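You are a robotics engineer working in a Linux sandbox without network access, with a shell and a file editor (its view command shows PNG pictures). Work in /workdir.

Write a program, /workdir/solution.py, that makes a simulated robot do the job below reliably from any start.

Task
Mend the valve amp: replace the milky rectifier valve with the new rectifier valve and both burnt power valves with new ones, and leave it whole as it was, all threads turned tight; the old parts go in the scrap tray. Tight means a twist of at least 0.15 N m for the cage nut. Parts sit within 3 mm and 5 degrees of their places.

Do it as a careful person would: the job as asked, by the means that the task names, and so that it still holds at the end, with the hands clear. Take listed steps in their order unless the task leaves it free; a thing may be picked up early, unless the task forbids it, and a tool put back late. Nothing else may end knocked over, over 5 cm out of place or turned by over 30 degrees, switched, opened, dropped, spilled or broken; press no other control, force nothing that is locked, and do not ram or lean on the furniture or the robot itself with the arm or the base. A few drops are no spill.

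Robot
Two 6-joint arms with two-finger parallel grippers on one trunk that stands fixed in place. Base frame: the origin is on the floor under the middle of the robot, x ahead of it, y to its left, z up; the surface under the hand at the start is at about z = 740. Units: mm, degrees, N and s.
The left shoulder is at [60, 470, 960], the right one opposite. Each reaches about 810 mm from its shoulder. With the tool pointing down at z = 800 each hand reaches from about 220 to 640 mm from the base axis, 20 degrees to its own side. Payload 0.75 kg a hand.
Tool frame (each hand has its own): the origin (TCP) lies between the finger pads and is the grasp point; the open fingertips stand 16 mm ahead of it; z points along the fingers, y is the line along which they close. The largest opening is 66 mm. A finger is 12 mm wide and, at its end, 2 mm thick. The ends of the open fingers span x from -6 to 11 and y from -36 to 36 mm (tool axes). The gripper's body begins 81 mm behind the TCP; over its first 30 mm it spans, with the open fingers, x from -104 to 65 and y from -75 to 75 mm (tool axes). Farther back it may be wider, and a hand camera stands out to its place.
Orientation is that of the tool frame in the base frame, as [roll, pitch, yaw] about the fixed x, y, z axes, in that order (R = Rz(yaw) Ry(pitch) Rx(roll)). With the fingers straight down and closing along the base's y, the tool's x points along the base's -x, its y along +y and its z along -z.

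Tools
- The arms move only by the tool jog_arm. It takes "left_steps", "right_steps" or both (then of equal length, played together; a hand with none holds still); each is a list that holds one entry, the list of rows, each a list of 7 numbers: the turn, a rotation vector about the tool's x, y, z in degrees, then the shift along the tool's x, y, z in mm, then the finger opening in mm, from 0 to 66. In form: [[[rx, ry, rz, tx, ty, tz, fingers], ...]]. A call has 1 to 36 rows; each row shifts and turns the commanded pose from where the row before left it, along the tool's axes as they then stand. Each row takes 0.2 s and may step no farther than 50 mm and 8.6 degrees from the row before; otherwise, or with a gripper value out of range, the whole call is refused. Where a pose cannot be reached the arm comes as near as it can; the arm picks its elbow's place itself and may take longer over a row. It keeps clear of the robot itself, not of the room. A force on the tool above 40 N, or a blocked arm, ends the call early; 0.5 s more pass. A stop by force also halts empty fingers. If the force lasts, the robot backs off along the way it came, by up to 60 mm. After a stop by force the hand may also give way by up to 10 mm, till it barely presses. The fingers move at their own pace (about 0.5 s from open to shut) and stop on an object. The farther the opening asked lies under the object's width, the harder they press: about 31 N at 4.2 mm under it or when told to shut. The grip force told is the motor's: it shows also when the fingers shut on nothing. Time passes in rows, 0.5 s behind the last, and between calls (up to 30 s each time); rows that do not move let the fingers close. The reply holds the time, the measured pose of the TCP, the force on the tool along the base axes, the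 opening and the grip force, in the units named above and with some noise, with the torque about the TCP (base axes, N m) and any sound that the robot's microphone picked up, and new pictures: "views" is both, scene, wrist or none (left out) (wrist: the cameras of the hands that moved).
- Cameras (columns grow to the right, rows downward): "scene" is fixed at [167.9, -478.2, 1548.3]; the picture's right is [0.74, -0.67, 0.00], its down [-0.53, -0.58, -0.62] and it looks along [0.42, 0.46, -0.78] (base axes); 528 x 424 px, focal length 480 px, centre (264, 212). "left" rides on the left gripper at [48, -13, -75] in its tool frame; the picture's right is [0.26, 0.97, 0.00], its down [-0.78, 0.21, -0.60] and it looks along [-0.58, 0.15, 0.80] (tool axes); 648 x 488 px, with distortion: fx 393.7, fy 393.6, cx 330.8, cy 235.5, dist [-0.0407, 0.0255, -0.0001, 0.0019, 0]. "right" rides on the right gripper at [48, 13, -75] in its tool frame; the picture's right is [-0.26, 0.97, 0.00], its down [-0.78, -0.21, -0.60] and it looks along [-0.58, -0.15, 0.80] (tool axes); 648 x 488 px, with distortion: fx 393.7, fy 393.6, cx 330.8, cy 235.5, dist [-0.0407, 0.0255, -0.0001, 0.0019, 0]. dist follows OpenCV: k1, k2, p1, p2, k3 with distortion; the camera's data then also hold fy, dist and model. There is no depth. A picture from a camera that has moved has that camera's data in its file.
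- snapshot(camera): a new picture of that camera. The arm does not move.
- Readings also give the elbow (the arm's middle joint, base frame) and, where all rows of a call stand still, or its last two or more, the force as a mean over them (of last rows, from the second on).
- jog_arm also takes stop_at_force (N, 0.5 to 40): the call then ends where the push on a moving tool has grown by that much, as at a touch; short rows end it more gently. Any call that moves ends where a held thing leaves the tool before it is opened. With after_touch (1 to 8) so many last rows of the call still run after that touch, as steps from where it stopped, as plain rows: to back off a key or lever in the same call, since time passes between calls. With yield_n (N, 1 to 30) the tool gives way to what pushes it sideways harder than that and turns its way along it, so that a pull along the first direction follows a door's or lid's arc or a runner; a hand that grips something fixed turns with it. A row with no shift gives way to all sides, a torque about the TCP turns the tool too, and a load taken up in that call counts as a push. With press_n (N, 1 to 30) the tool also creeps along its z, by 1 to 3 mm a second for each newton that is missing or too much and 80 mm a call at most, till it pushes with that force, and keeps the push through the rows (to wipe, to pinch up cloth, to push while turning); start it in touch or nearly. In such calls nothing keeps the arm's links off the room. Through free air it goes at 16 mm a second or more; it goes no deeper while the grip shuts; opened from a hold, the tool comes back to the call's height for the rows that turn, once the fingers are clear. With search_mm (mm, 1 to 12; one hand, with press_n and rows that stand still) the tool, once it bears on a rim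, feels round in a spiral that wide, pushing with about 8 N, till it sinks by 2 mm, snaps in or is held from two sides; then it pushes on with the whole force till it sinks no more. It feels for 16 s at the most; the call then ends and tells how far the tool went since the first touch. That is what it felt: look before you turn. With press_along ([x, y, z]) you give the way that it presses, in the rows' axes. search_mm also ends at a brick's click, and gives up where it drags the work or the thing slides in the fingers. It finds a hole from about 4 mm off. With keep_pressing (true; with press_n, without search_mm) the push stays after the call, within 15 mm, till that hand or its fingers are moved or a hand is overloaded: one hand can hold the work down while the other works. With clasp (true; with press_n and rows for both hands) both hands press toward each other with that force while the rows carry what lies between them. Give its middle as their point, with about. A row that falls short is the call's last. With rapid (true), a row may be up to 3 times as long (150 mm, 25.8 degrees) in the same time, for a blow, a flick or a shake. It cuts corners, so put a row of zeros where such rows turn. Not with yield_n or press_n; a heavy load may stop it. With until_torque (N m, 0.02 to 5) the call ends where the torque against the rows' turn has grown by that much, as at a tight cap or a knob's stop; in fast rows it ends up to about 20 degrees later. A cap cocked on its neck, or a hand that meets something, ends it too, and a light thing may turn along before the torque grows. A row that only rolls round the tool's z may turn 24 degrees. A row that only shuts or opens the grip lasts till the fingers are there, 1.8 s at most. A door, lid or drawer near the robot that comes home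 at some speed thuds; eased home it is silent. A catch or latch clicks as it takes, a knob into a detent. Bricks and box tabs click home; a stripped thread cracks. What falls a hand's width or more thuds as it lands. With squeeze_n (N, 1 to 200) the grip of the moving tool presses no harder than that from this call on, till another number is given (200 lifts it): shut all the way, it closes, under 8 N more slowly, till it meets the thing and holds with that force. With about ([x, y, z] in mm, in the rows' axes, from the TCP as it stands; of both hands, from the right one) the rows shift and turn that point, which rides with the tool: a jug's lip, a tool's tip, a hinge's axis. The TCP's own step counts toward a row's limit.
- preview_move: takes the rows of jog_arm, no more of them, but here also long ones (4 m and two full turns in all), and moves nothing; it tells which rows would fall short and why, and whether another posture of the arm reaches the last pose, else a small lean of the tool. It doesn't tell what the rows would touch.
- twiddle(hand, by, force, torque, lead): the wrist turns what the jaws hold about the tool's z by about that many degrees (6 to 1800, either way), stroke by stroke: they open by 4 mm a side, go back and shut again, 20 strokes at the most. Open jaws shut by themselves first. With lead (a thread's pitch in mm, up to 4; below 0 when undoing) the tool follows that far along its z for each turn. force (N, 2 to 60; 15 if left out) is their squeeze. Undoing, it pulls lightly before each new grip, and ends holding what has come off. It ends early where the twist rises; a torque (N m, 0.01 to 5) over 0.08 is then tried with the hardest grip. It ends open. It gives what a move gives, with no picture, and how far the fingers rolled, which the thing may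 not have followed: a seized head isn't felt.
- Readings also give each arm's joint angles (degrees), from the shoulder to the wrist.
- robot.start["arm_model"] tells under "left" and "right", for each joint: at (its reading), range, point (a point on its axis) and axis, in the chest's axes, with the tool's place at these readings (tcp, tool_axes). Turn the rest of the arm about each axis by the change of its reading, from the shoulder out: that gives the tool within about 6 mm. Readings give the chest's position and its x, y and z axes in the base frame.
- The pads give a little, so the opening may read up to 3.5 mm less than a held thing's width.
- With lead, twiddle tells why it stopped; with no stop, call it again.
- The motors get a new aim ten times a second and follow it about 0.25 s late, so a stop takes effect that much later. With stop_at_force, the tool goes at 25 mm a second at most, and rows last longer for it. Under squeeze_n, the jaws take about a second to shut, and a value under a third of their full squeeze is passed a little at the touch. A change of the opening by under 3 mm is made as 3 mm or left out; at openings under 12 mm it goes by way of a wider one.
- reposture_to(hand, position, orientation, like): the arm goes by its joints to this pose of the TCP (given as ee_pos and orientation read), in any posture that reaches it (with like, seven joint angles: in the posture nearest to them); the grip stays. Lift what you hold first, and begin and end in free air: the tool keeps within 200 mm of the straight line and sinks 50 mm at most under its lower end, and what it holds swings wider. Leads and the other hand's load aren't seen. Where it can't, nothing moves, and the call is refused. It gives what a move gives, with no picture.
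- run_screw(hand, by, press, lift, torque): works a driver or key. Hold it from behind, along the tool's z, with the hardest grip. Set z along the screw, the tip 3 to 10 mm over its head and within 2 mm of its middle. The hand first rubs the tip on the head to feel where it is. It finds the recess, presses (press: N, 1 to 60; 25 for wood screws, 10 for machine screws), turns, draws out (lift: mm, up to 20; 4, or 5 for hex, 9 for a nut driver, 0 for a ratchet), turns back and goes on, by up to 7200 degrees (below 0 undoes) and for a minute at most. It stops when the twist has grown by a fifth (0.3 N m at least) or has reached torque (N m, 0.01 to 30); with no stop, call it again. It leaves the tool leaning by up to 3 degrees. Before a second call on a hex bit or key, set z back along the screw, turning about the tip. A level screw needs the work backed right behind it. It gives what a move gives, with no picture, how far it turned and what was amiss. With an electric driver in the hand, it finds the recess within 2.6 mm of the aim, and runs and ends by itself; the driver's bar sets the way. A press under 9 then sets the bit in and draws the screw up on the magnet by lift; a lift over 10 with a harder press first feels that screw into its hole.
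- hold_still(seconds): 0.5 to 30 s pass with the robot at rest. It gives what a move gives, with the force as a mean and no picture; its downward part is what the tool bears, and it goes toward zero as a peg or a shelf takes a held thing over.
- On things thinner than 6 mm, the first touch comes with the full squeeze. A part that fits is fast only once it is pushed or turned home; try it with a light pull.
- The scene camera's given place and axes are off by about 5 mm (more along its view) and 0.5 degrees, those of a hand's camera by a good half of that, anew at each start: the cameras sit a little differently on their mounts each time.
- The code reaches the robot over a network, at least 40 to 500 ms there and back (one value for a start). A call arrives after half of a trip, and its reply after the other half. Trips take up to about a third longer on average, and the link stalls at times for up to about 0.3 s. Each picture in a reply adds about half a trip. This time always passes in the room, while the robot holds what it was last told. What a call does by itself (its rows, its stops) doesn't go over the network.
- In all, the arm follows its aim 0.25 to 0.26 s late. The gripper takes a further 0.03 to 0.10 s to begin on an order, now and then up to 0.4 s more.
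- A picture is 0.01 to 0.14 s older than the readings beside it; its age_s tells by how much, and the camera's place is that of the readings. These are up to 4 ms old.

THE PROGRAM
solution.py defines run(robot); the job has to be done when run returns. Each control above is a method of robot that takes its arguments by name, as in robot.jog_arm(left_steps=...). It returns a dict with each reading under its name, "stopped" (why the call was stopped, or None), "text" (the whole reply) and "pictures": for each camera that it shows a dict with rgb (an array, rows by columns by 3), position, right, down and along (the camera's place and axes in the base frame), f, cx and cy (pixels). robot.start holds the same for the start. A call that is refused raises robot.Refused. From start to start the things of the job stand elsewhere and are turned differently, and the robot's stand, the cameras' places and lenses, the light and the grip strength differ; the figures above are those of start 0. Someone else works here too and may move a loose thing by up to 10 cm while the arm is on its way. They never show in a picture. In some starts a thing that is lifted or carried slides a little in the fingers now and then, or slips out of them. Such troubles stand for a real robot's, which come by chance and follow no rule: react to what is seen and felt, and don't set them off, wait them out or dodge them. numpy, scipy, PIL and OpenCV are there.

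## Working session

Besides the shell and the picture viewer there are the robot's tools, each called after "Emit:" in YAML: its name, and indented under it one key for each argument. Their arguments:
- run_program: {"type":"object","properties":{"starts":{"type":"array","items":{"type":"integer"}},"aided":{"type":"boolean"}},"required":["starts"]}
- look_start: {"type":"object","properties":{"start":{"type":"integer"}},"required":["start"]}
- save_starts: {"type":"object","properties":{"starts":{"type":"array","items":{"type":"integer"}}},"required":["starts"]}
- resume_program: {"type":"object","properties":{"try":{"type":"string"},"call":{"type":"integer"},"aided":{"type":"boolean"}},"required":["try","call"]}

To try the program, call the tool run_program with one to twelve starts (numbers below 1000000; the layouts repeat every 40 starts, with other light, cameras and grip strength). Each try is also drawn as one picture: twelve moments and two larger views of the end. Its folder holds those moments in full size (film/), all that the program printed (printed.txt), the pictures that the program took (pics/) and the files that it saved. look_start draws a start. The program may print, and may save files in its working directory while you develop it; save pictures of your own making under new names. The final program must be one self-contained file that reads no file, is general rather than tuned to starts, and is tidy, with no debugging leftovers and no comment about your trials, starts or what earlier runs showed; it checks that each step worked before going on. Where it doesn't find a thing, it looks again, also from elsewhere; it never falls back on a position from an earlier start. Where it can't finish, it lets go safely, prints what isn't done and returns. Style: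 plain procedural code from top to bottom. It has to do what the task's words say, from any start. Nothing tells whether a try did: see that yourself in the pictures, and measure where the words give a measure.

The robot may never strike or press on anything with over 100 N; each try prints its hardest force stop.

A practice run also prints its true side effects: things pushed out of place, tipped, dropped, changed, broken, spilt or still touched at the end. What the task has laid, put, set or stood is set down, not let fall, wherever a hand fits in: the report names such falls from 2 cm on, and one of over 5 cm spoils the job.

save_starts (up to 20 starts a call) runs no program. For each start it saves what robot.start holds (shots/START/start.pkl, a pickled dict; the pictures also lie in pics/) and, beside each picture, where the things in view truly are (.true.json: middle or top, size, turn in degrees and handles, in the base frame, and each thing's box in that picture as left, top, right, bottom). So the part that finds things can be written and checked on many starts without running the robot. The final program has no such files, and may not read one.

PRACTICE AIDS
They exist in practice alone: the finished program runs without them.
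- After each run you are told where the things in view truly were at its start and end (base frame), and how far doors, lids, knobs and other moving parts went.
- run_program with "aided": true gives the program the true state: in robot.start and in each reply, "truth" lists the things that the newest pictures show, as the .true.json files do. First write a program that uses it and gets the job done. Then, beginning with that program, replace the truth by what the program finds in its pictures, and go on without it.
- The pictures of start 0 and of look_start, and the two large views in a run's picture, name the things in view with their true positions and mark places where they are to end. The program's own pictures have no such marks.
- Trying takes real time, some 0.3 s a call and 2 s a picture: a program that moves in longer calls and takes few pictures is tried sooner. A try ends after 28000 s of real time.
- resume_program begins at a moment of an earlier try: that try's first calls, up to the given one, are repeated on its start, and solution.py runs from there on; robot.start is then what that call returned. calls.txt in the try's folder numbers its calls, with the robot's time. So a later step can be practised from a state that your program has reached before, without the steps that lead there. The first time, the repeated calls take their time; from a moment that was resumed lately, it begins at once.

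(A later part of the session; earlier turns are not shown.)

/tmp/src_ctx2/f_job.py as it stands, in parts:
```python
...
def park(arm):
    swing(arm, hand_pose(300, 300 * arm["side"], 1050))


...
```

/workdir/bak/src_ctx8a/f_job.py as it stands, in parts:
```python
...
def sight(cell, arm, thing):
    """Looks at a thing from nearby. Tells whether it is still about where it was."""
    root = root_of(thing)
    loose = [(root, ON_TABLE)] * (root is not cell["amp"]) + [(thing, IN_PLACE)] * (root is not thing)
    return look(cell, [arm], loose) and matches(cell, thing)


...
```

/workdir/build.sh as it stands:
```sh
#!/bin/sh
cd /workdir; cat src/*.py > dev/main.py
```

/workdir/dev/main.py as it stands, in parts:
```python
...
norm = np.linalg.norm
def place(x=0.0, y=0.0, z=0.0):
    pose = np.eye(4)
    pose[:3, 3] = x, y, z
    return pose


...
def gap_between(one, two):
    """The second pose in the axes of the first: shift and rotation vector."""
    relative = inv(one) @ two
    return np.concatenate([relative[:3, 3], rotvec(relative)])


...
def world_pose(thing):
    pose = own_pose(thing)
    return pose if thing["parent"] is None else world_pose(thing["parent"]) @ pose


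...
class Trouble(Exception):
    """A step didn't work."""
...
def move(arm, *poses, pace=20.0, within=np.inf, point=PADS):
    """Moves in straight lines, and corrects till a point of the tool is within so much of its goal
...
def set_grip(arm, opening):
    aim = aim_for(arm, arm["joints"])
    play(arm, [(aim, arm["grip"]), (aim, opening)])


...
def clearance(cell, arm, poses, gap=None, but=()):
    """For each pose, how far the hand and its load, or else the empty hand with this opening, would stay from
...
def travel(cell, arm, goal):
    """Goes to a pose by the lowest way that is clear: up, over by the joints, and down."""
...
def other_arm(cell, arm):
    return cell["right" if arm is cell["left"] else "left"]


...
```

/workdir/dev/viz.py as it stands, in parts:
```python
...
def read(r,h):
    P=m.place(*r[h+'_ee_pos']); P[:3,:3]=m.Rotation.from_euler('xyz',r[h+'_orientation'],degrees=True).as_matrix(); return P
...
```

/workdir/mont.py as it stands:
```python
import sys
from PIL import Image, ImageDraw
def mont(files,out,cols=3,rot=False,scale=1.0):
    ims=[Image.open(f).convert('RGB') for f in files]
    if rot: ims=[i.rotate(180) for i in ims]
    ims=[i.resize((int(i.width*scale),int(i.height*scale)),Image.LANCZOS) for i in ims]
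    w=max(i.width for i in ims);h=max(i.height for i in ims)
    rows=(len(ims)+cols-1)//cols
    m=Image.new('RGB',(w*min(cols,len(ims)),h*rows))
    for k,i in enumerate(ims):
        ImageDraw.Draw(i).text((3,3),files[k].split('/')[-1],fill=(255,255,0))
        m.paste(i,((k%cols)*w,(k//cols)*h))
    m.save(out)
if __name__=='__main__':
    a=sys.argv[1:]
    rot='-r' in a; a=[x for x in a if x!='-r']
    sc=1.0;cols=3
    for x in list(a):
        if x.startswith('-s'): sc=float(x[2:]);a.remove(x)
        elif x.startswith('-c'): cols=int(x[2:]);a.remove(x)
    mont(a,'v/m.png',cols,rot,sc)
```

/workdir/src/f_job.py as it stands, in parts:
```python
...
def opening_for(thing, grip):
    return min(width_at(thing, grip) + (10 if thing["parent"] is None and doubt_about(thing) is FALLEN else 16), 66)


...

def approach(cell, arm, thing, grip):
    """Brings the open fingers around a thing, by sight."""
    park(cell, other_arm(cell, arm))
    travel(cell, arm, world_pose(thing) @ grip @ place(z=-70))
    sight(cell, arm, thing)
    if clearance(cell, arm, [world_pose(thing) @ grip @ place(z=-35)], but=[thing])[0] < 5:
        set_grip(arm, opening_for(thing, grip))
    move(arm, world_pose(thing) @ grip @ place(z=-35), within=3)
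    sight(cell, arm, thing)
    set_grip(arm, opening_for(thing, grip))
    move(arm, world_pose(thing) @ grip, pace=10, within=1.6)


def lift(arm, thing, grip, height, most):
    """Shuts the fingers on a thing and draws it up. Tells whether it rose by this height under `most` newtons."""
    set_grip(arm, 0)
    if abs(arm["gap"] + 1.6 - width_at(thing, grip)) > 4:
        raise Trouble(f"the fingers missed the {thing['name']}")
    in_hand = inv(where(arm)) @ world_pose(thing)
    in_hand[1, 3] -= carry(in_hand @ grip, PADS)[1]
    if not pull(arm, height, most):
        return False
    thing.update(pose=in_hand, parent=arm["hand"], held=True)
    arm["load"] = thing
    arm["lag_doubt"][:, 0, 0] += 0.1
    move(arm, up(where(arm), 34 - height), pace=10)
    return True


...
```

Emit:
run_program:
  starts: [150,151,152,153,154,155,156,157,158,159]

```text
start 150: the program ran to its end; ended at 1301 s after 464 calls; force stops 0; side effects: none; picture: runs/061_start150/film.png
truly, at the start (base frame, mm): valve cage middle [501.0, -50.0, 854.0], turned -90.0 degrees; new rectifier valve middle [609.0, -308.0, 789.0], turned -106.0 degrees; new power valve middle [548.0, -291.0, 785.0], turned -106.0 degrees; new power valve middle [486.0, -274.0, 785.0], turned -106.0 degrees; cage nut middle [501.0, -174.0, 806.0], turned -90.0 degrees; milky rectifier valve middle [501.0, 7.0, 841.0], turned -90.0 degrees; burnt power valve middle [501.0, -50.0, 837.0], turned -90.0 degrees; burnt power valve middle [501.0, -107.0, 837.0], turned -90.0 degrees; scrap tray top [537.0, 230.0, 744.0], turned -90.0 degrees; valve amplifier middle [540.0, -50.0, 800.0], turned -90.0 degrees; scrap tray middle [537.0, 230.0, 755.0], turned -90.0 degrees
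truly, at the end (base frame, mm): valve cage middle [502.0, -50.0, 854.0], turned -90.0 degrees; new rectifier valve middle [502.0, 7.0, 841.0], turned -91.0 degrees; new power valve middle [502.0, -50.0, 837.0], turned -91.0 degrees; new power valve middle [502.0, -107.0, 837.0], turned -91.0 degrees; cage nut middle [502.0, -174.0, 806.0], turned 171.0 degrees; milky rectifier valve middle [544.0, 271.0, 761.0], turned 80.0 degrees; burnt power valve middle [544.0, 231.0, 759.0], turned 85.0 degrees; burnt power valve middle [545.0, 190.0, 759.0], turned 86.0 degrees; scrap tray top [537.0, 229.0, 744.0], turned -90.0 degrees; tailpiece spacer middle [472.0, -385.0, 746.0], turned -90.0 degrees; thumbwheel middle [472.0, -440.0, 746.0], turned -90.0 degrees; power plug middle [310.0, 515.0, 746.0], turned 80.0 degrees; thumb nut middle [527.0, -385.0, 748.0], turned -90.0 degrees; scrap tray middle [537.0, 229.0, 755.0], turned -90.0 degrees; valve holder middle [559.0, -287.0, 748.0], turned -104.0 degrees; thumb nut middle [527.0, -440.0, 748.0], turned -90.0 degrees
The amp is mended.

start 151: the program ran to its end; ended at 1185 s after 464 calls; force stops 0; side effects: none; picture: runs/061_start151/film.png
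truly, at the start (base frame, mm): valve cage middle [501.0, -50.0, 854.0], turned -90.0 degrees; new rectifier valve middle [533.0, -313.0, 789.0], turned -87.0 degrees; new power valve middle [469.0, -316.0, 785.0], turned -87.0 degrees; new power valve middle [405.0, -319.0, 785.0], turned -87.0 degrees; cage nut middle [501.0, -174.0, 806.0], turned -90.0 degrees; milky rectifier valve middle [501.0, 7.0, 841.0], turned -90.0 degrees; burnt power valve middle [501.0, -50.0, 837.0], turned -90.0 degrees; burnt power valve middle [501.0, -107.0, 837.0], turned -90.0 degrees; scrap tray top [537.0, 230.0, 744.0], turned -90.0 degrees; valve holder middle [469.0, -316.0, 748.0], turned -87.0 degrees; valve amplifier middle [540.0, -50.0, 800.0], turned -90.0 degrees; scrap tray middle [537.0, 230.0, 755.0], turned -90.0 degrees; tailpiece spacer middle [472.0, -385.0, 746.0], turned -90.0 degrees
truly, at the end (base frame, mm): valve cage middle [501.0, -49.0, 854.0], turned -90.0 degrees; new rectifier valve middle [501.0, 8.0, 841.0], turned -91.0 degrees; new power valve middle [501.0, -49.0, 837.0], turned -91.0 degrees; new power valve middle [501.0, -106.0, 837.0], turned -91.0 degrees; cage nut middle [500.0, -173.0, 806.0], turned -58.0 degrees; milky rectifier valve middle [540.0, 260.0, 761.0], turned 78.0 degrees; burnt power valve middle [544.0, 225.0, 759.0], turned 74.0 degrees; burnt power valve middle [544.0, 184.0, 759.0], turned 87.0 degrees; scrap tray top [536.0, 225.0, 744.0], turned -89.0 degrees; valve holder middle [481.0, -312.0, 748.0], turned -87.0 degrees; tailpiece spacer middle [472.0, -385.0, 746.0], turned -90.0 degrees; scrap tray middle [536.0, 225.0, 755.0], turned -89.0 degrees; thumbwheel middle [472.0, -440.0, 746.0], turned -90.0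 degrees; power plug middle [310.0, 515.0, 746.0], turned 80.0 degrees; thumb nut middle [527.0, -385.0, 748.0], turned -90.0 degrees; power lead middle [409.0, 535.0, 743.0]
Trouble: the right arm was stopped: stopped in row 15 (right hand): the held thing left the tool; the commanded pose is now the measured one.
The amp is mended.

start 152: the program ran to its end; ended at 1521 s after 517 calls; force stops 1, the hardest at 51 N; side effects: none; picture: runs/061_start152/film.png
truly, at the start (base frame, mm): valve cage middle [501.0, -50.0, 854.0], turned -90.0 degrees; new rectifier valve middle [593.0, -257.0, 789.0], turned -78.0 degrees; new power valve middle [530.0, -270.0, 785.0], turned -78.0 degrees; new power valve middle [468.0, -283.0, 785.0], turned -78.0 degrees; cage nut middle [501.0, -174.0, 806.0], turned -90.0 degrees; milky rectifier valve middle [501.0, 7.0, 841.0], turned -90.0 degrees; burnt power valve middle [501.0, -50.0, 837.0], turned -90.0 degrees; burnt power valve middle [501.0, -107.0, 837.0], turned -90.0 degrees; scrap tray top [537.0, 230.0, 744.0], turned -90.0 degrees; valve holder middle [530.0, -270.0, 748.0], turned -78.0 degrees; tailpiece spacer middle [472.0, -385.0, 746.0], turned -90.0 degrees; valve amplifier middle [540.0, -50.0, 800.0], turned -90.0 degrees; thumb nut middle [527.0, -385.0, 748.0], turned -90.0 degrees; thumbwheel middle [472.0, -440.0, 746.0], turned -90.0 degrees; tone knob middle [582.0, -385.0, 750.0], turned -90.0 degrees; thumbwheel middle [472.0, -495.0, 746.0], turned -90.0 degrees
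truly, at the end (base frame, mm): valve cage middle [504.0, -50.0, 854.0], turned -90.0 degrees; new rectifier valve middle [503.0, 8.0, 841.0], turned -90.0 degrees; new power valve middle [503.0, -49.0, 837.0], turned -92.0 degrees; new power valve middle [503.0, -106.0, 837.0], turned -92.0 degrees; cage nut middle [503.0, -173.0, 806.0], turned 103.0 degrees; milky rectifier valve middle [540.0, 266.0, 761.0], turned 85.0 degrees; burnt power valve middle [542.0, 227.0, 759.0], turned 78.0 degrees; burnt power valve middle [544.0, 185.0, 759.0], turned 88.0 degrees; scrap tray top [537.0, 224.0, 744.0], turned -89.0 degrees; tailpiece spacer middle [472.0, -385.0, 746.0], turned -90.0 degrees; thumbwheel middle [472.0, -440.0, 746.0], turned -90.0 degrees; thumb nut middle [527.0, -385.0, 748.0], turned -90.0 degrees; power plug middle [310.0, 515.0, 746.0], turned 80.0 degrees; valve holder middle [544.0, -265.0, 748.0], turned -77.0 degrees; scrap tray middle [537.0, 224.0, 755.0], turned -89.0 degrees; thumb nut middle [527.0, -440.0, 748.0], turned -90.0 degrees
Trouble: the right arm was stopped: stopped in row 10 (right hand): the force on the tool passed its limit at 51 N (the readings are from after the stop); the commanded pose is now the measured one.
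The amp is mended.

start 153: the program ran to its end; ended at 1127 s after 452 calls; force stops 0; side effects: none; picture: runs/061_start153/film.png
truly, at the start (base frame, mm): valve cage middle [501.0, -50.0, 854.0], turned -90.0 degrees; new rectifier valve middle [510.0, -294.0, 789.0], turned -86.0 degrees; new power valve middle [446.0, -299.0, 785.0], turned -86.0 degrees; new power valve middle [382.0, -304.0, 785.0], turned -86.0 degrees; cage nut middle [501.0, -174.0, 806.0], turned -90.0 degrees; milky rectifier valve middle [501.0, 7.0, 841.0], turned -90.0 degrees; burnt power valve middle [501.0, -50.0, 837.0], turned -90.0 degrees; burnt power valve middle [501.0, -107.0, 837.0], turned -90.0 degrees; scrap tray top [537.0, 230.0, 744.0], turned -90.0 degrees; valve holder middle [446.0, -299.0, 748.0], turned -86.0 degrees; tailpiece spacer middle [472.0, -385.0, 746.0], turned -90.0 degrees; valve amplifier middle [540.0, -50.0, 800.0], turned -90.0 degrees; thumb nut middle [527.0, -385.0, 748.0], turned -90.0 degrees; thumbwheel middle [472.0, -440.0, 746.0], turned -90.0 degrees; tone knob middle [582.0, -385.0, 750.0], turned -90.0 degrees; thumb nut middle [527.0, -440.0, 748.0], turned -90.0 degrees
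truly, at the end (base frame, mm): valve cage middle [500.0, -50.0, 854.0], turned -91.0 degrees; new rectifier valve middle [500.0, 7.0, 841.0], turned -93.0 degrees; new power valve middle [500.0, -50.0, 837.0], turned -90.0 degrees; new power valve middle [500.0, -107.0, 837.0], turned -91.0 degrees; cage nut middle [499.0, -174.0, 806.0], turned -159.0 degrees; milky rectifier valve middle [540.0, 271.0, 761.0], turned 79.0 degrees; burnt power valve middle [541.0, 234.0, 759.0], turned 75.0 degrees; burnt power valve middle [543.0, 190.0, 759.0], turned 87.0 degrees; scrap tray top [536.0, 228.0, 744.0], turned -89.0 degrees; valve holder middle [461.0, -295.0, 748.0], turned -86.0 degrees; tailpiece spacer middle [472.0, -385.0, 746.0], turned -90.0 degrees; thumbwheel middle [472.0, -440.0, 746.0], turned -90.0 degrees; thumb nut middle [527.0, -385.0, 748.0], turned -90.0 degrees; scrap tray middle [536.0, 228.0, 755.0], turned -89.0 degrees; thumbwheel middle [472.0, -495.0, 746.0], turned -90.0 degrees; thumb nut middle [527.0, -440.0, 748.0], turned -90.0 degrees
The amp is mended.

start 154: the program ran to its end; ended at 1149 s after 449 calls; force stops 0; side effects: none; picture: runs/061_start154/film.png
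truly, at the start (base frame, mm): valve cage middle [501.0, -50.0, 854.0], turned -90.0 degrees; new rectifier valve middle [566.0, -264.0, 789.0], turned -82.0 degrees; new power valve middle [502.0, -273.0, 785.0], turned -82.0 degrees; new power valve middle [439.0, -282.0, 785.0], turned -82.0 degrees; cage nut middle [501.0, -174.0, 806.0], turned -90.0 degrees; milky rectifier valve middle [501.0, 7.0, 841.0], turned -90.0 degrees; burnt power valve middle [501.0, -50.0, 837.0], turned -90.0 degrees; burnt power valve middle [501.0, -107.0, 837.0], turned -90.0 degrees; scrap tray top [537.0, 230.0, 744.0], turned -90.0 degrees; valve holder middle [502.0, -273.0, 748.0], turned -82.0 degrees; valve amplifier middle [540.0, -50.0, 800.0], turned -90.0 degrees
truly, at the end (base frame, mm): valve cage middle [501.0, -49.0, 854.0], turned -90.0 degrees; new rectifier valve middle [501.0, 8.0, 841.0], turned -91.0 degrees; new power valve middle [501.0, -49.0, 837.0], turned -91.0 degrees; new power valve middle [500.0, -106.0, 837.0], turned -91.0 degrees; cage nut middle [500.0, -173.0, 806.0], turned 119.0 degrees; milky rectifier valve middle [542.0, 271.0, 761.0], turned 85.0 degrees; burnt power valve middle [544.0, 236.0, 759.0], turned 73.0 degrees; burnt power valve middle [545.0, 192.0, 759.0], turned 87.0 degrees; scrap tray top [537.0, 229.0, 744.0], turned -90.0 degrees; tailpiece spacer middle [472.0, -385.0, 746.0], turned -90.0 degrees; valve holder middle [510.0, -269.0, 748.0], turned -81.0 degrees; scrap tray middle [537.0, 229.0, 755.0], turned -90.0 degrees; thumbwheel middle [472.0, -440.0, 746.0], turned -90.0 degrees; power plug middle [310.0, 515.0, 746.0], turned 80.0 degrees; thumb nut middle [527.0, -385.0, 748.0], turned -90.0 degrees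; thumbwheel middle [472.0, -495.0, 746.0], turned -90.0 degrees
The amp is mended.

start 155: the program ran to its end; ended at 1161 s after 437 calls; force stops 0; side effects: none; picture: runs/061_start155/film.png
truly, at the start (base frame, mm): valve cage middle [501.0, -50.0, 854.0], turned -90.0 degrees; new rectifier valve middle [503.0, -278.0, 789.0], turned -71.0 degrees; new power valve middle [443.0, -298.0, 785.0], turned -71.0 degrees; new power valve middle [382.0, -319.0, 785.0], turned -71.0 degrees; cage nut middle [501.0, -174.0, 806.0], turned -90.0 degrees; milky rectifier valve middle [501.0, 7.0, 841.0], turned -90.0 degrees; burnt power valve middle [501.0, -50.0, 837.0], turned -90.0 degrees; burnt power valve middle [501.0, -107.0, 837.0], turned -90.0 degrees; scrap tray top [537.0, 230.0, 744.0], turned -90.0 degrees; valve holder middle [443.0, -298.0, 748.0], turned -71.0 degrees; tailpiece spacer middle [472.0, -385.0, 746.0], turned -90.0 degrees; thumb nut middle [527.0, -385.0, 748.0], turned -90.0 degrees; thumbwheel middle [472.0, -440.0, 746.0], turned -90.0 degrees; valve amplifier middle [540.0, -50.0, 800.0], turned -90.0 degrees; thumb nut middle [527.0, -440.0, 748.0], turned -90.0 degrees; tone knob middle [582.0, -385.0, 750.0], turned -90.0 degrees
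truly, at the end (base frame, mm): valve cage middle [501.0, -49.0, 854.0], turned -90.0 degrees; new rectifier valve middle [501.0, 8.0, 841.0], turned -91.0 degrees; new power valve middle [500.0, -49.0, 837.0], turned -91.0 degrees; new power valve middle [500.0, -106.0, 837.0], turned -91.0 degrees; cage nut middle [499.0, -173.0, 806.0], turned 168.0 degrees; milky rectifier valve middle [543.0, 267.0, 761.0], turned 76.0 degrees; burnt power valve middle [547.0, 231.0, 759.0], turned 70.0 degrees; burnt power valve middle [543.0, 187.0, 759.0], turned 87.0 degrees; scrap tray top [536.0, 226.0, 744.0], turned -89.0 degrees; valve holder middle [454.0, -293.0, 748.0], turned -71.0 degrees; tailpiece spacer middle [472.0, -385.0, 746.0], turned -90.0 degrees; power plug middle [310.0, 515.0, 746.0], turned 80.0 degrees; thumbwheel middle [472.0, -440.0, 746.0], turned -90.0 degrees; scrap tray middle [536.0, 226.0, 755.0], turned -89.0 degrees; thumb nut middle [527.0, -385.0, 748.0], turned -90.0 degrees; power lead middle [409.0, 535.0, 743.0]
The amp is mended.

start 156: the program ran to its end; ended at 1166 s after 437 calls; force stops 0; side effects: none; picture: runs/061_start156/film.png
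truly, at the start (base frame, mm): valve cage middle [501.0, -50.0, 854.0], turned -90.0 degrees; new rectifier valve middle [545.0, -249.0, 789.0], turned -78.0 degrees; new power valve middle [483.0, -263.0, 785.0], turned -78.0 degrees; new power valve middle [420.0, -276.0, 785.0], turned -78.0 degrees; cage nut middle [501.0, -174.0, 806.0], turned -90.0 degrees; milky rectifier valve middle [501.0, 7.0, 841.0], turned -90.0 degrees; burnt power valve middle [501.0, -50.0, 837.0], turned -90.0 degrees; burnt power valve middle [501.0, -107.0, 837.0], turned -90.0 degrees; scrap tray top [537.0, 230.0, 744.0], turned -90.0 degrees; valve holder middle [483.0, -263.0, 748.0], turned -78.0 degrees; valve amplifier middle [540.0, -50.0, 800.0], turned -90.0 degrees
truly, at the end (base frame, mm): valve cage middle [501.0, -50.0, 854.0], turned -90.0 degrees; new rectifier valve middle [501.0, 8.0, 841.0], turned -90.0 degrees; new power valve middle [501.0, -49.0, 837.0], turned -91.0 degrees; new power valve middle [501.0, -106.0, 837.0], turned -90.0 degrees; cage nut middle [501.0, -173.0, 806.0], turned 90.0 degrees; milky rectifier valve middle [541.0, 271.0, 761.0], turned 80.0 degrees; burnt power valve middle [545.0, 231.0, 759.0], turned 76.0 degrees; burnt power valve middle [545.0, 190.0, 759.0], turned 87.0 degrees; scrap tray top [537.0, 228.0, 744.0], turned -89.0 degrees; tailpiece spacer middle [472.0, -385.0, 746.0], turned -90.0 degrees; valve holder middle [495.0, -258.0, 748.0], turned -77.0 degrees; thumbwheel middle [472.0, -440.0, 746.0], turned -90.0 degrees; scrap tray middle [537.0, 228.0, 755.0], turned -89.0 degrees; power plug middle [310.0, 515.0, 746.0], turned 80.0 degrees; thumb nut middle [527.0, -385.0, 748.0], turned -90.0 degrees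; thumbwheel middle [472.0, -495.0, 746.0], turned -90.0 degrees
The amp is mended.

start 157: the program ran to its end; ended at 1124 s after 447 calls; force stops 0; side effects: none; picture: runs/061_start157/film.png
truly, at the start (base frame, mm): valve cage middle [501.0, -50.0, 854.0], turned -90.0 degrees; new rectifier valve middle [586.0, -254.0, 789.0], turned -78.0 degrees; new power valve middle [523.0, -267.0, 785.0], turned -78.0 degrees; new power valve middle [460.0, -280.0, 785.0], turned -78.0 degrees; cage nut middle [501.0, -174.0, 806.0], turned -90.0 degrees; milky rectifier valve middle [501.0, 7.0, 841.0], turned -90.0 degrees; burnt power valve middle [501.0, -50.0, 837.0], turned -90.0 degrees; burnt power valve middle [501.0, -107.0, 837.0], turned -90.0 degrees; scrap tray top [537.0, 230.0, 744.0], turned -90.0 degrees; valve amplifier middle [540.0, -50.0, 800.0], turned -90.0 degrees; scrap tray middle [537.0, 230.0, 755.0], turned -90.0 degrees
truly, at the end (base frame, mm): valve cage middle [502.0, -50.0, 854.0], turned -90.0 degrees; new rectifier valve middle [501.0, 7.0, 841.0], turned -90.0 degrees; new power valve middle [501.0, -50.0, 837.0], turned -90.0 degrees; new power valve middle [501.0, -107.0, 837.0], turned -90.0 degrees; cage nut middle [501.0, -174.0, 806.0], turned -16.0 degrees; milky rectifier valve middle [543.0, 258.0, 761.0], turned 83.0 degrees; burnt power valve middle [544.0, 225.0, 759.0], turned 76.0 degrees; burnt power valve middle [543.0, 185.0, 759.0], turned 87.0 degrees; scrap tray top [536.0, 225.0, 744.0], turned -89.0 degrees; tailpiece spacer middle [472.0, -385.0, 746.0], turned -90.0 degrees; thumbwheel middle [472.0, -440.0, 746.0], turned -90.0 degrees; power plug middle [310.0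, 515.0, 746.0], turned 80.0 degrees; scrap tray middle [536.0, 225.0, 755.0], turned -89.0 degrees; valve holder middle [529.0, -265.0, 748.0], turned -78.0 degrees; thumb nut middle [527.0, -385.0, 748.0], turned -90.0 degrees; thumbwheel middle [472.0, -495.0, 746.0], turned -90.0 degrees
The amp is mended.

start 158: the program ran to its end; ended at 1360 s after 477 calls; force stops 0; side effects: none; picture: runs/061_start158/film.png
truly, at the start (base frame, mm): valve cage middle [501.0, -50.0, 854.0], turned -90.0 degrees; new rectifier valve middle [618.0, -307.0, 789.0], turned -100.0 degrees; new power valve middle [555.0, -296.0, 785.0], turned -100.0 degrees; new power valve middle [492.0, -284.0, 785.0], turned -100.0 degrees; cage nut middle [501.0, -174.0, 806.0], turned -90.0 degrees; milky rectifier valve middle [501.0, 7.0, 841.0], turned -90.0 degrees; burnt power valve middle [501.0, -50.0, 837.0], turned -90.0 degrees; burnt power valve middle [501.0, -107.0, 837.0], turned -90.0 degrees; scrap tray top [537.0, 230.0, 744.0], turned -90.0 degrees; valve amplifier middle [540.0, -50.0, 800.0], turned -90.0 degrees
truly, at the end (base frame, mm): valve cage middle [501.0, -49.0, 854.0], turned -90.0 degrees; new rectifier valve middle [501.0, 7.0, 841.0], turned -91.0 degrees; new power valve middle [501.0, -50.0, 837.0], turned -91.0 degrees; new power valve middle [500.0, -107.0, 837.0], turned -90.0 degrees; cage nut middle [500.0, -174.0, 806.0], turned 115.0 degrees; milky rectifier valve middle [541.0, 269.0, 761.0], turned 87.0 degrees; burnt power valve middle [543.0, 230.0, 759.0], turned 79.0 degrees; burnt power valve middle [543.0, 191.0, 759.0], turned 88.0 degrees; scrap tray top [537.0, 228.0, 744.0], turned -90.0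 degrees; tailpiece spacer middle [472.0, -385.0, 746.0], turned -90.0 degrees; thumbwheel middle [472.0, -440.0, 746.0], turned -90.0 degrees; thumb nut middle [527.0, -385.0, 748.0], turned -90.0 degrees; scrap tray middle [537.0, 228.0, 755.0], turned -90.0 degrees; valve holder middle [564.0, -294.0, 748.0], turned -100.0 degrees; thumbwheel middle [472.0, -495.0, 746.0], turned -90.0 degrees; thumb nut middle [527.0, -440.0, 748.0], turned -90.0 degrees
The amp is mended.

start 159: the program ran to its end; ended at 1233 s after 446 calls; force stops 0; side effects: none; picture: runs/061_start159/film.png
truly, at the start (base frame, mm): valve cage middle [501.0, -50.0, 854.0], turned -90.0 degrees; new rectifier valve middle [538.0, -255.0, 789.0], turned -91.0 degrees; new power valve middle [474.0, -255.0, 785.0], turned -91.0 degrees; new power valve middle [410.0, -254.0, 785.0], turned -91.0 degrees; cage nut middle [501.0, -174.0, 806.0], turned -90.0 degrees; milky rectifier valve middle [501.0, 7.0, 841.0], turned -90.0 degrees; burnt power valve middle [501.0, -50.0, 837.0], turned -90.0 degrees; burnt power valve middle [501.0, -107.0, 837.0], turned -90.0 degrees; scrap tray top [537.0, 230.0, 744.0], turned -90.0 degrees; valve amplifier middle [540.0, -50.0, 800.0], turned -90.0 degrees; valve holder middle [474.0, -255.0, 748.0], turned -91.0 degrees; scrap tray middle [537.0, 230.0, 755.0], turned -90.0 degrees
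truly, at the end (base frame, mm): valve cage middle [502.0, -49.0, 854.0], turned -90.0 degrees; new rectifier valve middle [501.0, 8.0, 841.0], turned -90.0 degrees; new power valve middle [501.0, -49.0, 837.0], turned -91.0 degrees; new power valve middle [501.0, -106.0, 837.0], turned -91.0 degrees; cage nut middle [501.0, -173.0, 806.0], turned 167.0 degrees; milky rectifier valve middle [547.0, 261.0, 761.0], turned 78.0 degrees; burnt power valve middle [545.0, 226.0, 759.0], turned 69.0 degrees; burnt power valve middle [542.0, 184.0, 759.0], turned 88.0 degrees; scrap tray top [536.0, 224.0, 744.0], turned -89.0 degrees; valve holder middle [484.0, -251.0, 748.0], turned -91.0 degrees; tailpiece spacer middle [472.0, -385.0, 746.0], turned -90.0 degrees; thumbwheel middle [472.0, -440.0, 746.0], turned -90.0 degrees; thumb nut middle [527.0, -385.0, 748.0], turned -90.0 degrees; power plug middle [310.0, 515.0, 746.0], turned 80.0 degrees; scrap tray middle [536.0, 224.0, 755.0], turned -89.0 degrees; thumb nut middle [527.0, -440.0, 748.0], turned -90.0 degrees
The amp is mended.
```

```bash
cd /workdir; grep -n -i "stop\|force\|hold_still" runs/061_start152/calls.txt | head; grep -n -i "stop\|hold_still" runs/061_start151/calls.txt | head;  ls runs/061_start152/pics/*.png | xargs -n1 basename | tr '\n' ' '
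```

```text
19:19 62.2 s hold_still
20:20 63.8 s hold_still
385:385 1099.8 s hold_still
386:386 1101.3 s hold_still
19:19 52.5 s hold_still
20:20 53.7 s hold_still
99:99 339.6 s hold_still
100:100 340.7 s hold_still
000_left.png 000_right.png 000_scene.png 005_right.png 007_right.png 010_right.png 011_right.png 017_left.png 019_left.png 022_left.png 023_left.png 029_left.png 032_left.png 033_left.png 038_right.png 041_right.png 042_right.png 045_right.png 048_right.png 128_right.png 131_right.png 138_right.png 141_right.png 143_right.png 158_right.png 161_right.png 169_right.png 173_left.png 175_left.png 186_left.png 197_left.png 199_left.png 201_left.png 214_left.png 223_left.png 226_left.png 228_left.png 238_left.png 247_left.png 251_right.png 253_right.png 267_right.png 268_left.png 271_right.png 272_left.png 282_right.png 283_left.png 286_right.png 288_right.png 302_right.png 303_left.png 306_right.png 307_left.png 318_right.png 319_left.png 322_right.png 324_right.png 336_right.png 337_left.png 339_right.png 340_left.png 351_right.png 352_left.png 355_right.png 357_right.png 371_right.png 372_left.png 375_right.png 376_left.png 379_right.png 380_left.png 384_right.png 385_left.png 392_right.png 393_left.png 400_right.png 401_left.png 404_right.png 405_left.png 407_right.png 408_left.png 413_right.png 414_left.png 425_right.png 426_left.png 429_right.png 432_right.png 443_right.png 445_right.png 454_right.png 457_right.png 465_right.png 467_right.png 469_right.png 482_right.png 486_right.png 489_right.png 496_right.png 498_right.png 500_right.png 511_right.png 521_right.png 531_right.png 540_right.png 551_right.png 569_right.png 
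```

```bash
cd /workdir && sed -n 362,400p runs/061_start152/calls.txt | tr '\n' ';'; cd runs/061_start152/pics; for f in 400_right 404_right 407_right 413_right 425_right 429_right 432_right 443_right 445_right; do echo $f $(cut -c1-42 $f.json); done; cd /workdir; python3 mont.py -r -c4 runs/061_start152/pics/{400_right,401_left,404_right,405_left,407_right,408_left,413_right,414_left,425_right,426_left,429_right,432_right}.png
```

```text
362 1043.2 s jog_arm;363 1045.3 s jog_arm;364 1045.9 s snapshot;365 1046.8 s snapshot;366 1050.4 s jog_arm;367 1053.0 s jog_arm;368 1059.4 s jog_arm;369 1061.5 s jog_arm;370 1063.6 s jog_arm;371 1065.7 s jog_arm;372 1067.6 s jog_arm;373 1070.8 s jog_arm;374 1072.9 s jog_arm;375 1073.5 s snapshot;376 1074.3 s snapshot;377 1080.1 s jog_arm;378 1084.7 s jog_arm;379 1085.2 s snapshot;380 1088.3 s jog_arm;381 1090.6 s jog_arm;382 1091.1 s snapshot;383 1095.3 s jog_arm;384 1098.3 s jog_arm;385 1099.8 s hold_still;386 1101.3 s hold_still;387 1103.4 s jog_arm;388 1106.7 s jog_arm;389 1108.6 s jog_arm;390 1117.3 s jog_arm;391 1118.9 s jog_arm;392 1119.5 s snapshot;393 1122.8 s jog_arm;394 1123.4 s snapshot;395 1126.2 s jog_arm;396 1129.0 s jog_arm;397 1131.0 s jog_arm;398 1133.5 s jog_arm;399 1136.0 s jog_arm;400 1138.4 s jog_arm;400_right {"position": [489.7, -138.2, 962.1], "righ
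404_right {"position": [489.9, -138.3, 962.7], "righ
407_right {"position": [489.7, -137.9, 963.4], "righ
413_right {"position": [489.3, -138.2, 963.7], "righ
425_right {"position": [490.5, -165.1, 1004.9], "rig
429_right {"position": [361.5, -196.0, 895.2], "righ
432_right {"position": [363.9, -185.5, 859.5], "righ
443_right {"position": [277.3, -60.4, 824.1], "right
445_right {"position": [298.0, -48.3, 799.1], "right
```

View /workdir/v/m.png

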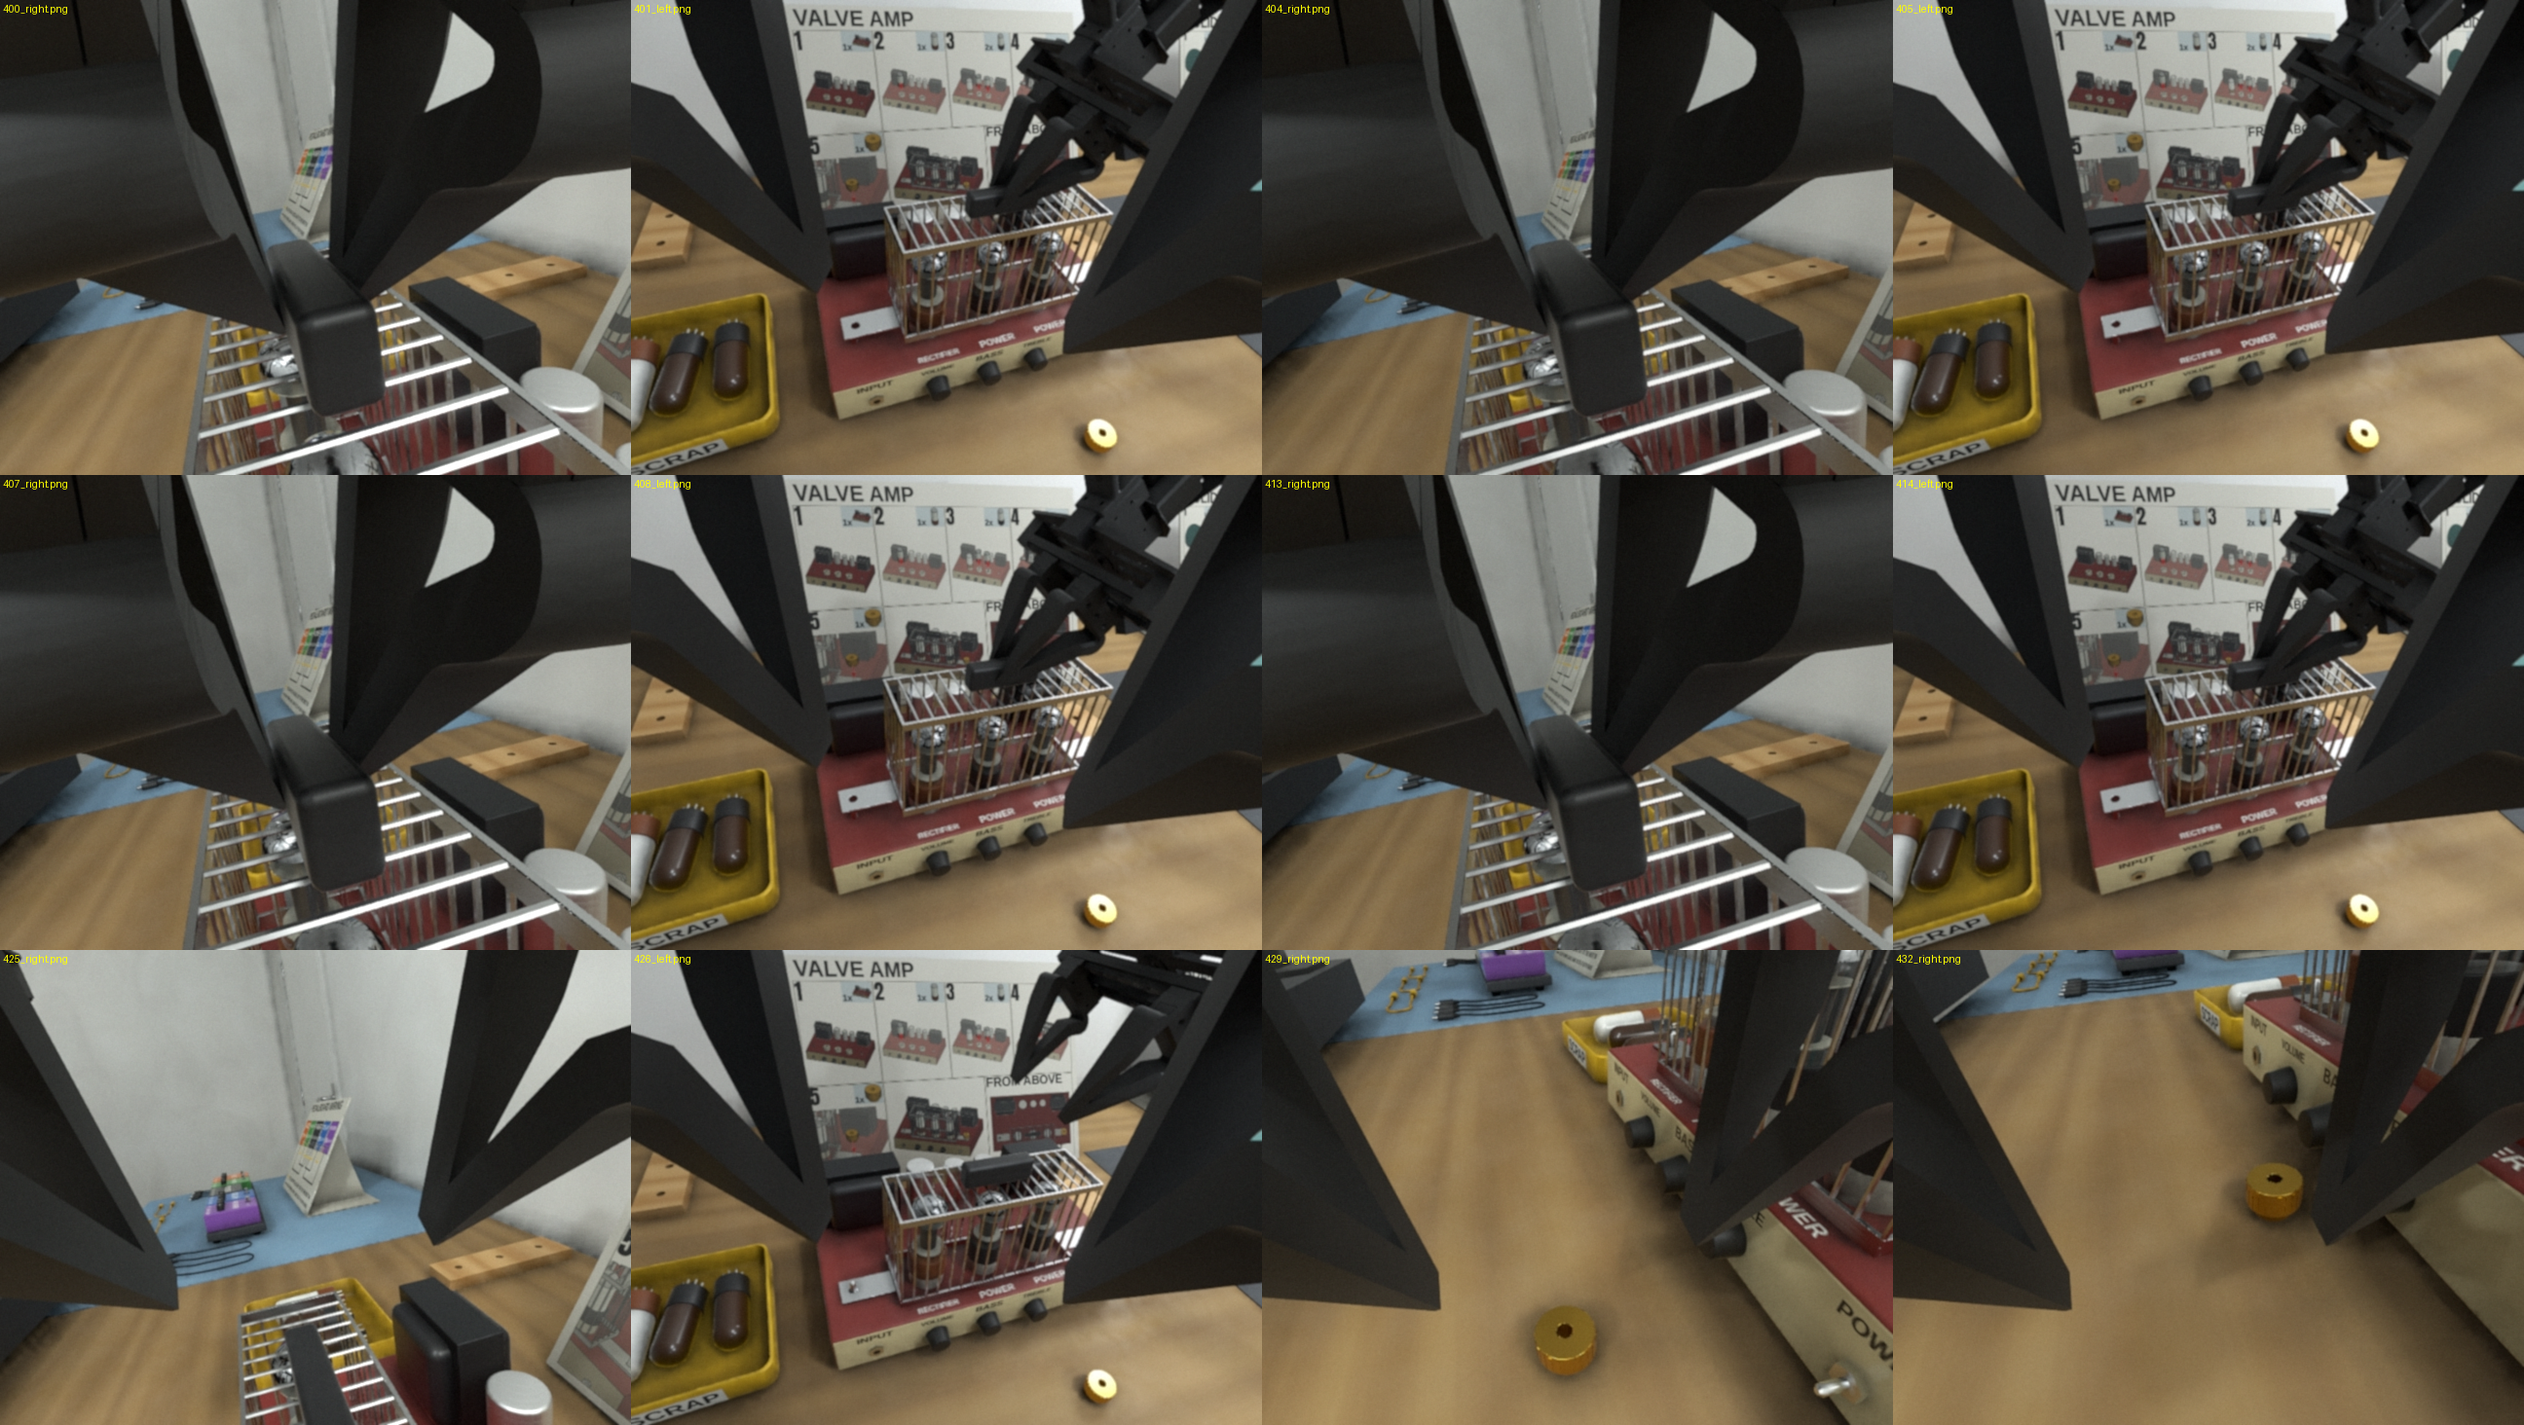

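```bash
cd /workdir && python3 - <<'EOF'
s=open('src/f_job.py').read()
a=s.index('def approach'); b=s.index('def lift(')
new='''def approach(cell, arm, thing, grip):
    """Brings the open fingers around a thing, by sight. The grip only serves while the thing stays about where it was."""
    planned = world_pose(thing)

    def seen_grip():
        sight(cell, arm, thing)
        if norm(gap_between(planned, world_pose(thing))) > 12:
            raise Trouble(f"the {thing['name']} has moved")
        return world_pose(thing) @ grip

    park(cell, other_arm(cell, arm))
    travel(cell, arm, planned @ grip @ place(z=-70))
    near = seen_grip() @ place(z=-35)
    if clearance(cell, arm, [near], but=[thing])[0] < 5:
        set_grip(arm, opening_for(thing, grip))
    move(arm, near, within=3)
    goal = seen_grip()
    set_grip(arm, opening_for(thing, grip))
    move(arm, goal, pace=10, within=1.6)


'''
s=s[:a]+new+s[b:]
open('src/f_job.py','w').write(s)
EOF
./build.sh; cat > /tmp/g.py <<'EOF'
import glob,re,numpy as np
R=[]
for f in glob.glob('/workdir/runs/0[45]*/trace.txt'):
    if int(f.split('/')[3][:3])<42: continue
    tot=None
    for l in open(f):
        if ' APPROACH ' in l: tot=np.zeros(6); name=l.split()[4]; k=0
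        elif 'LOOK sight ok' in l and tot is not None and k<2:
            k+=1
            ds=[np.array(x.split(),float) for x in re.findall(r' d\[([^\]]*)\]',l)]
            tot=tot+sum(ds) if ds else tot
            R.append((np.linalg.norm(tot),name,f.split('/')[3],l.split()[0],tot))
R.sort(key=lambda r:-r[0]); print(len(R))
for r in R[:25]: print('%.1f'%r[0],*r[1:])
EOF
python3 /tmp/g.py
```

```text
836
55.5 nut 043_start71 [354 [-28.5  47.6   0.    0.    0.    1.1]
13.6 cage 042_start10 [138 [ 6.4 -5.6  8.4 -2.  -5.8 -1.8]
8.9 cage 042_start9 [135 [-4.3 -0.4  7.8  0.3  0.5  0.2]
8.5 cage 042_start9 [133 [-2.2 -2.9  7.5  1.4 -0.9  0.5]
8.2 new2 042_start14 [372 [-0.6 -0.1  1.2 -2.5 -2.1  7.4]
6.9 new2 042_start14 [304 [6.6 1.9 0.  0.  0.  0.9]
6.9 new2 042_start14 [302 [6.6 1.9 0.  0.  0.  0.8]
6.0 cage 045_start116 [321 [ 0.5 -6.   0.   0.   0.   0. ]
5.5 new1 053_start139 [249 [ 5.5  0.2 -0.2  0.   0.   0.4]
5.4 new2 053_start133 [281 [ 5.3  0.9 -0.1  0.   0.   0.7]
5.4 new1 053_start139 [246 [ 5.4  0.1 -0.1  0.   0.   0.4]
5.3 new2 053_start133 [279 [ 5.2  0.7 -0.1  0.   0.   0.6]
5.1 new2 043_start68 [331 [ 2.5  4.  -0.1  0.   0.   1.9]
5.0 new2 043_start68 [329 [ 2.5  4.  -0.1  0.   0.   1.8]
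5.0 new2 042_start12 [390 [ 2.9  3.8 -0.1  0.   0.   1.5]
5.0 new2 045_start113 [292 [4.9 0.8 0.  0.  0.  0.2]
5.0 new2 045_start113 [289 [4.9 0.7 0.  0.  0.  0.2]
5.0 new2 042_start12 [392 [ 3.   3.6 -0.1  0.   0.   1.6]
4.9 new2 053_start134 [271 [4.3 2.1 0.  0.  0.  1.2]
4.9 new2 053_start134 [269 [4.3 2.2 0.  0.  0.  1. ]
4.9 new2 053_start137 [270 [ 2.9  3.5 -0.1  0.   0.   1.7]
4.7 new2 053_start137 [272 [ 2.8  3.4 -0.1  0.   0.   1.7]
4.6 new0 042_start12 [301 [ 4.5 -0.8 -0.1  0.   0.   0.6]
4.6 new2 043_start70 [285 [ 2.8  3.2 -0.1  0.   0.   1.7]
4.5 new0 042_start12 [299 [ 4.4 -0.8 -0.1  0.   0.   0.6]
```

```bash
cd /workdir && cat dev/sol_full.py && cp dev/sol_full.py solution.py
```

```text
import sys; sys.path.insert(0,'/workdir/dev')
import hook
import main as m
def run(robot):
    m.run(hook.Robot(robot))
```

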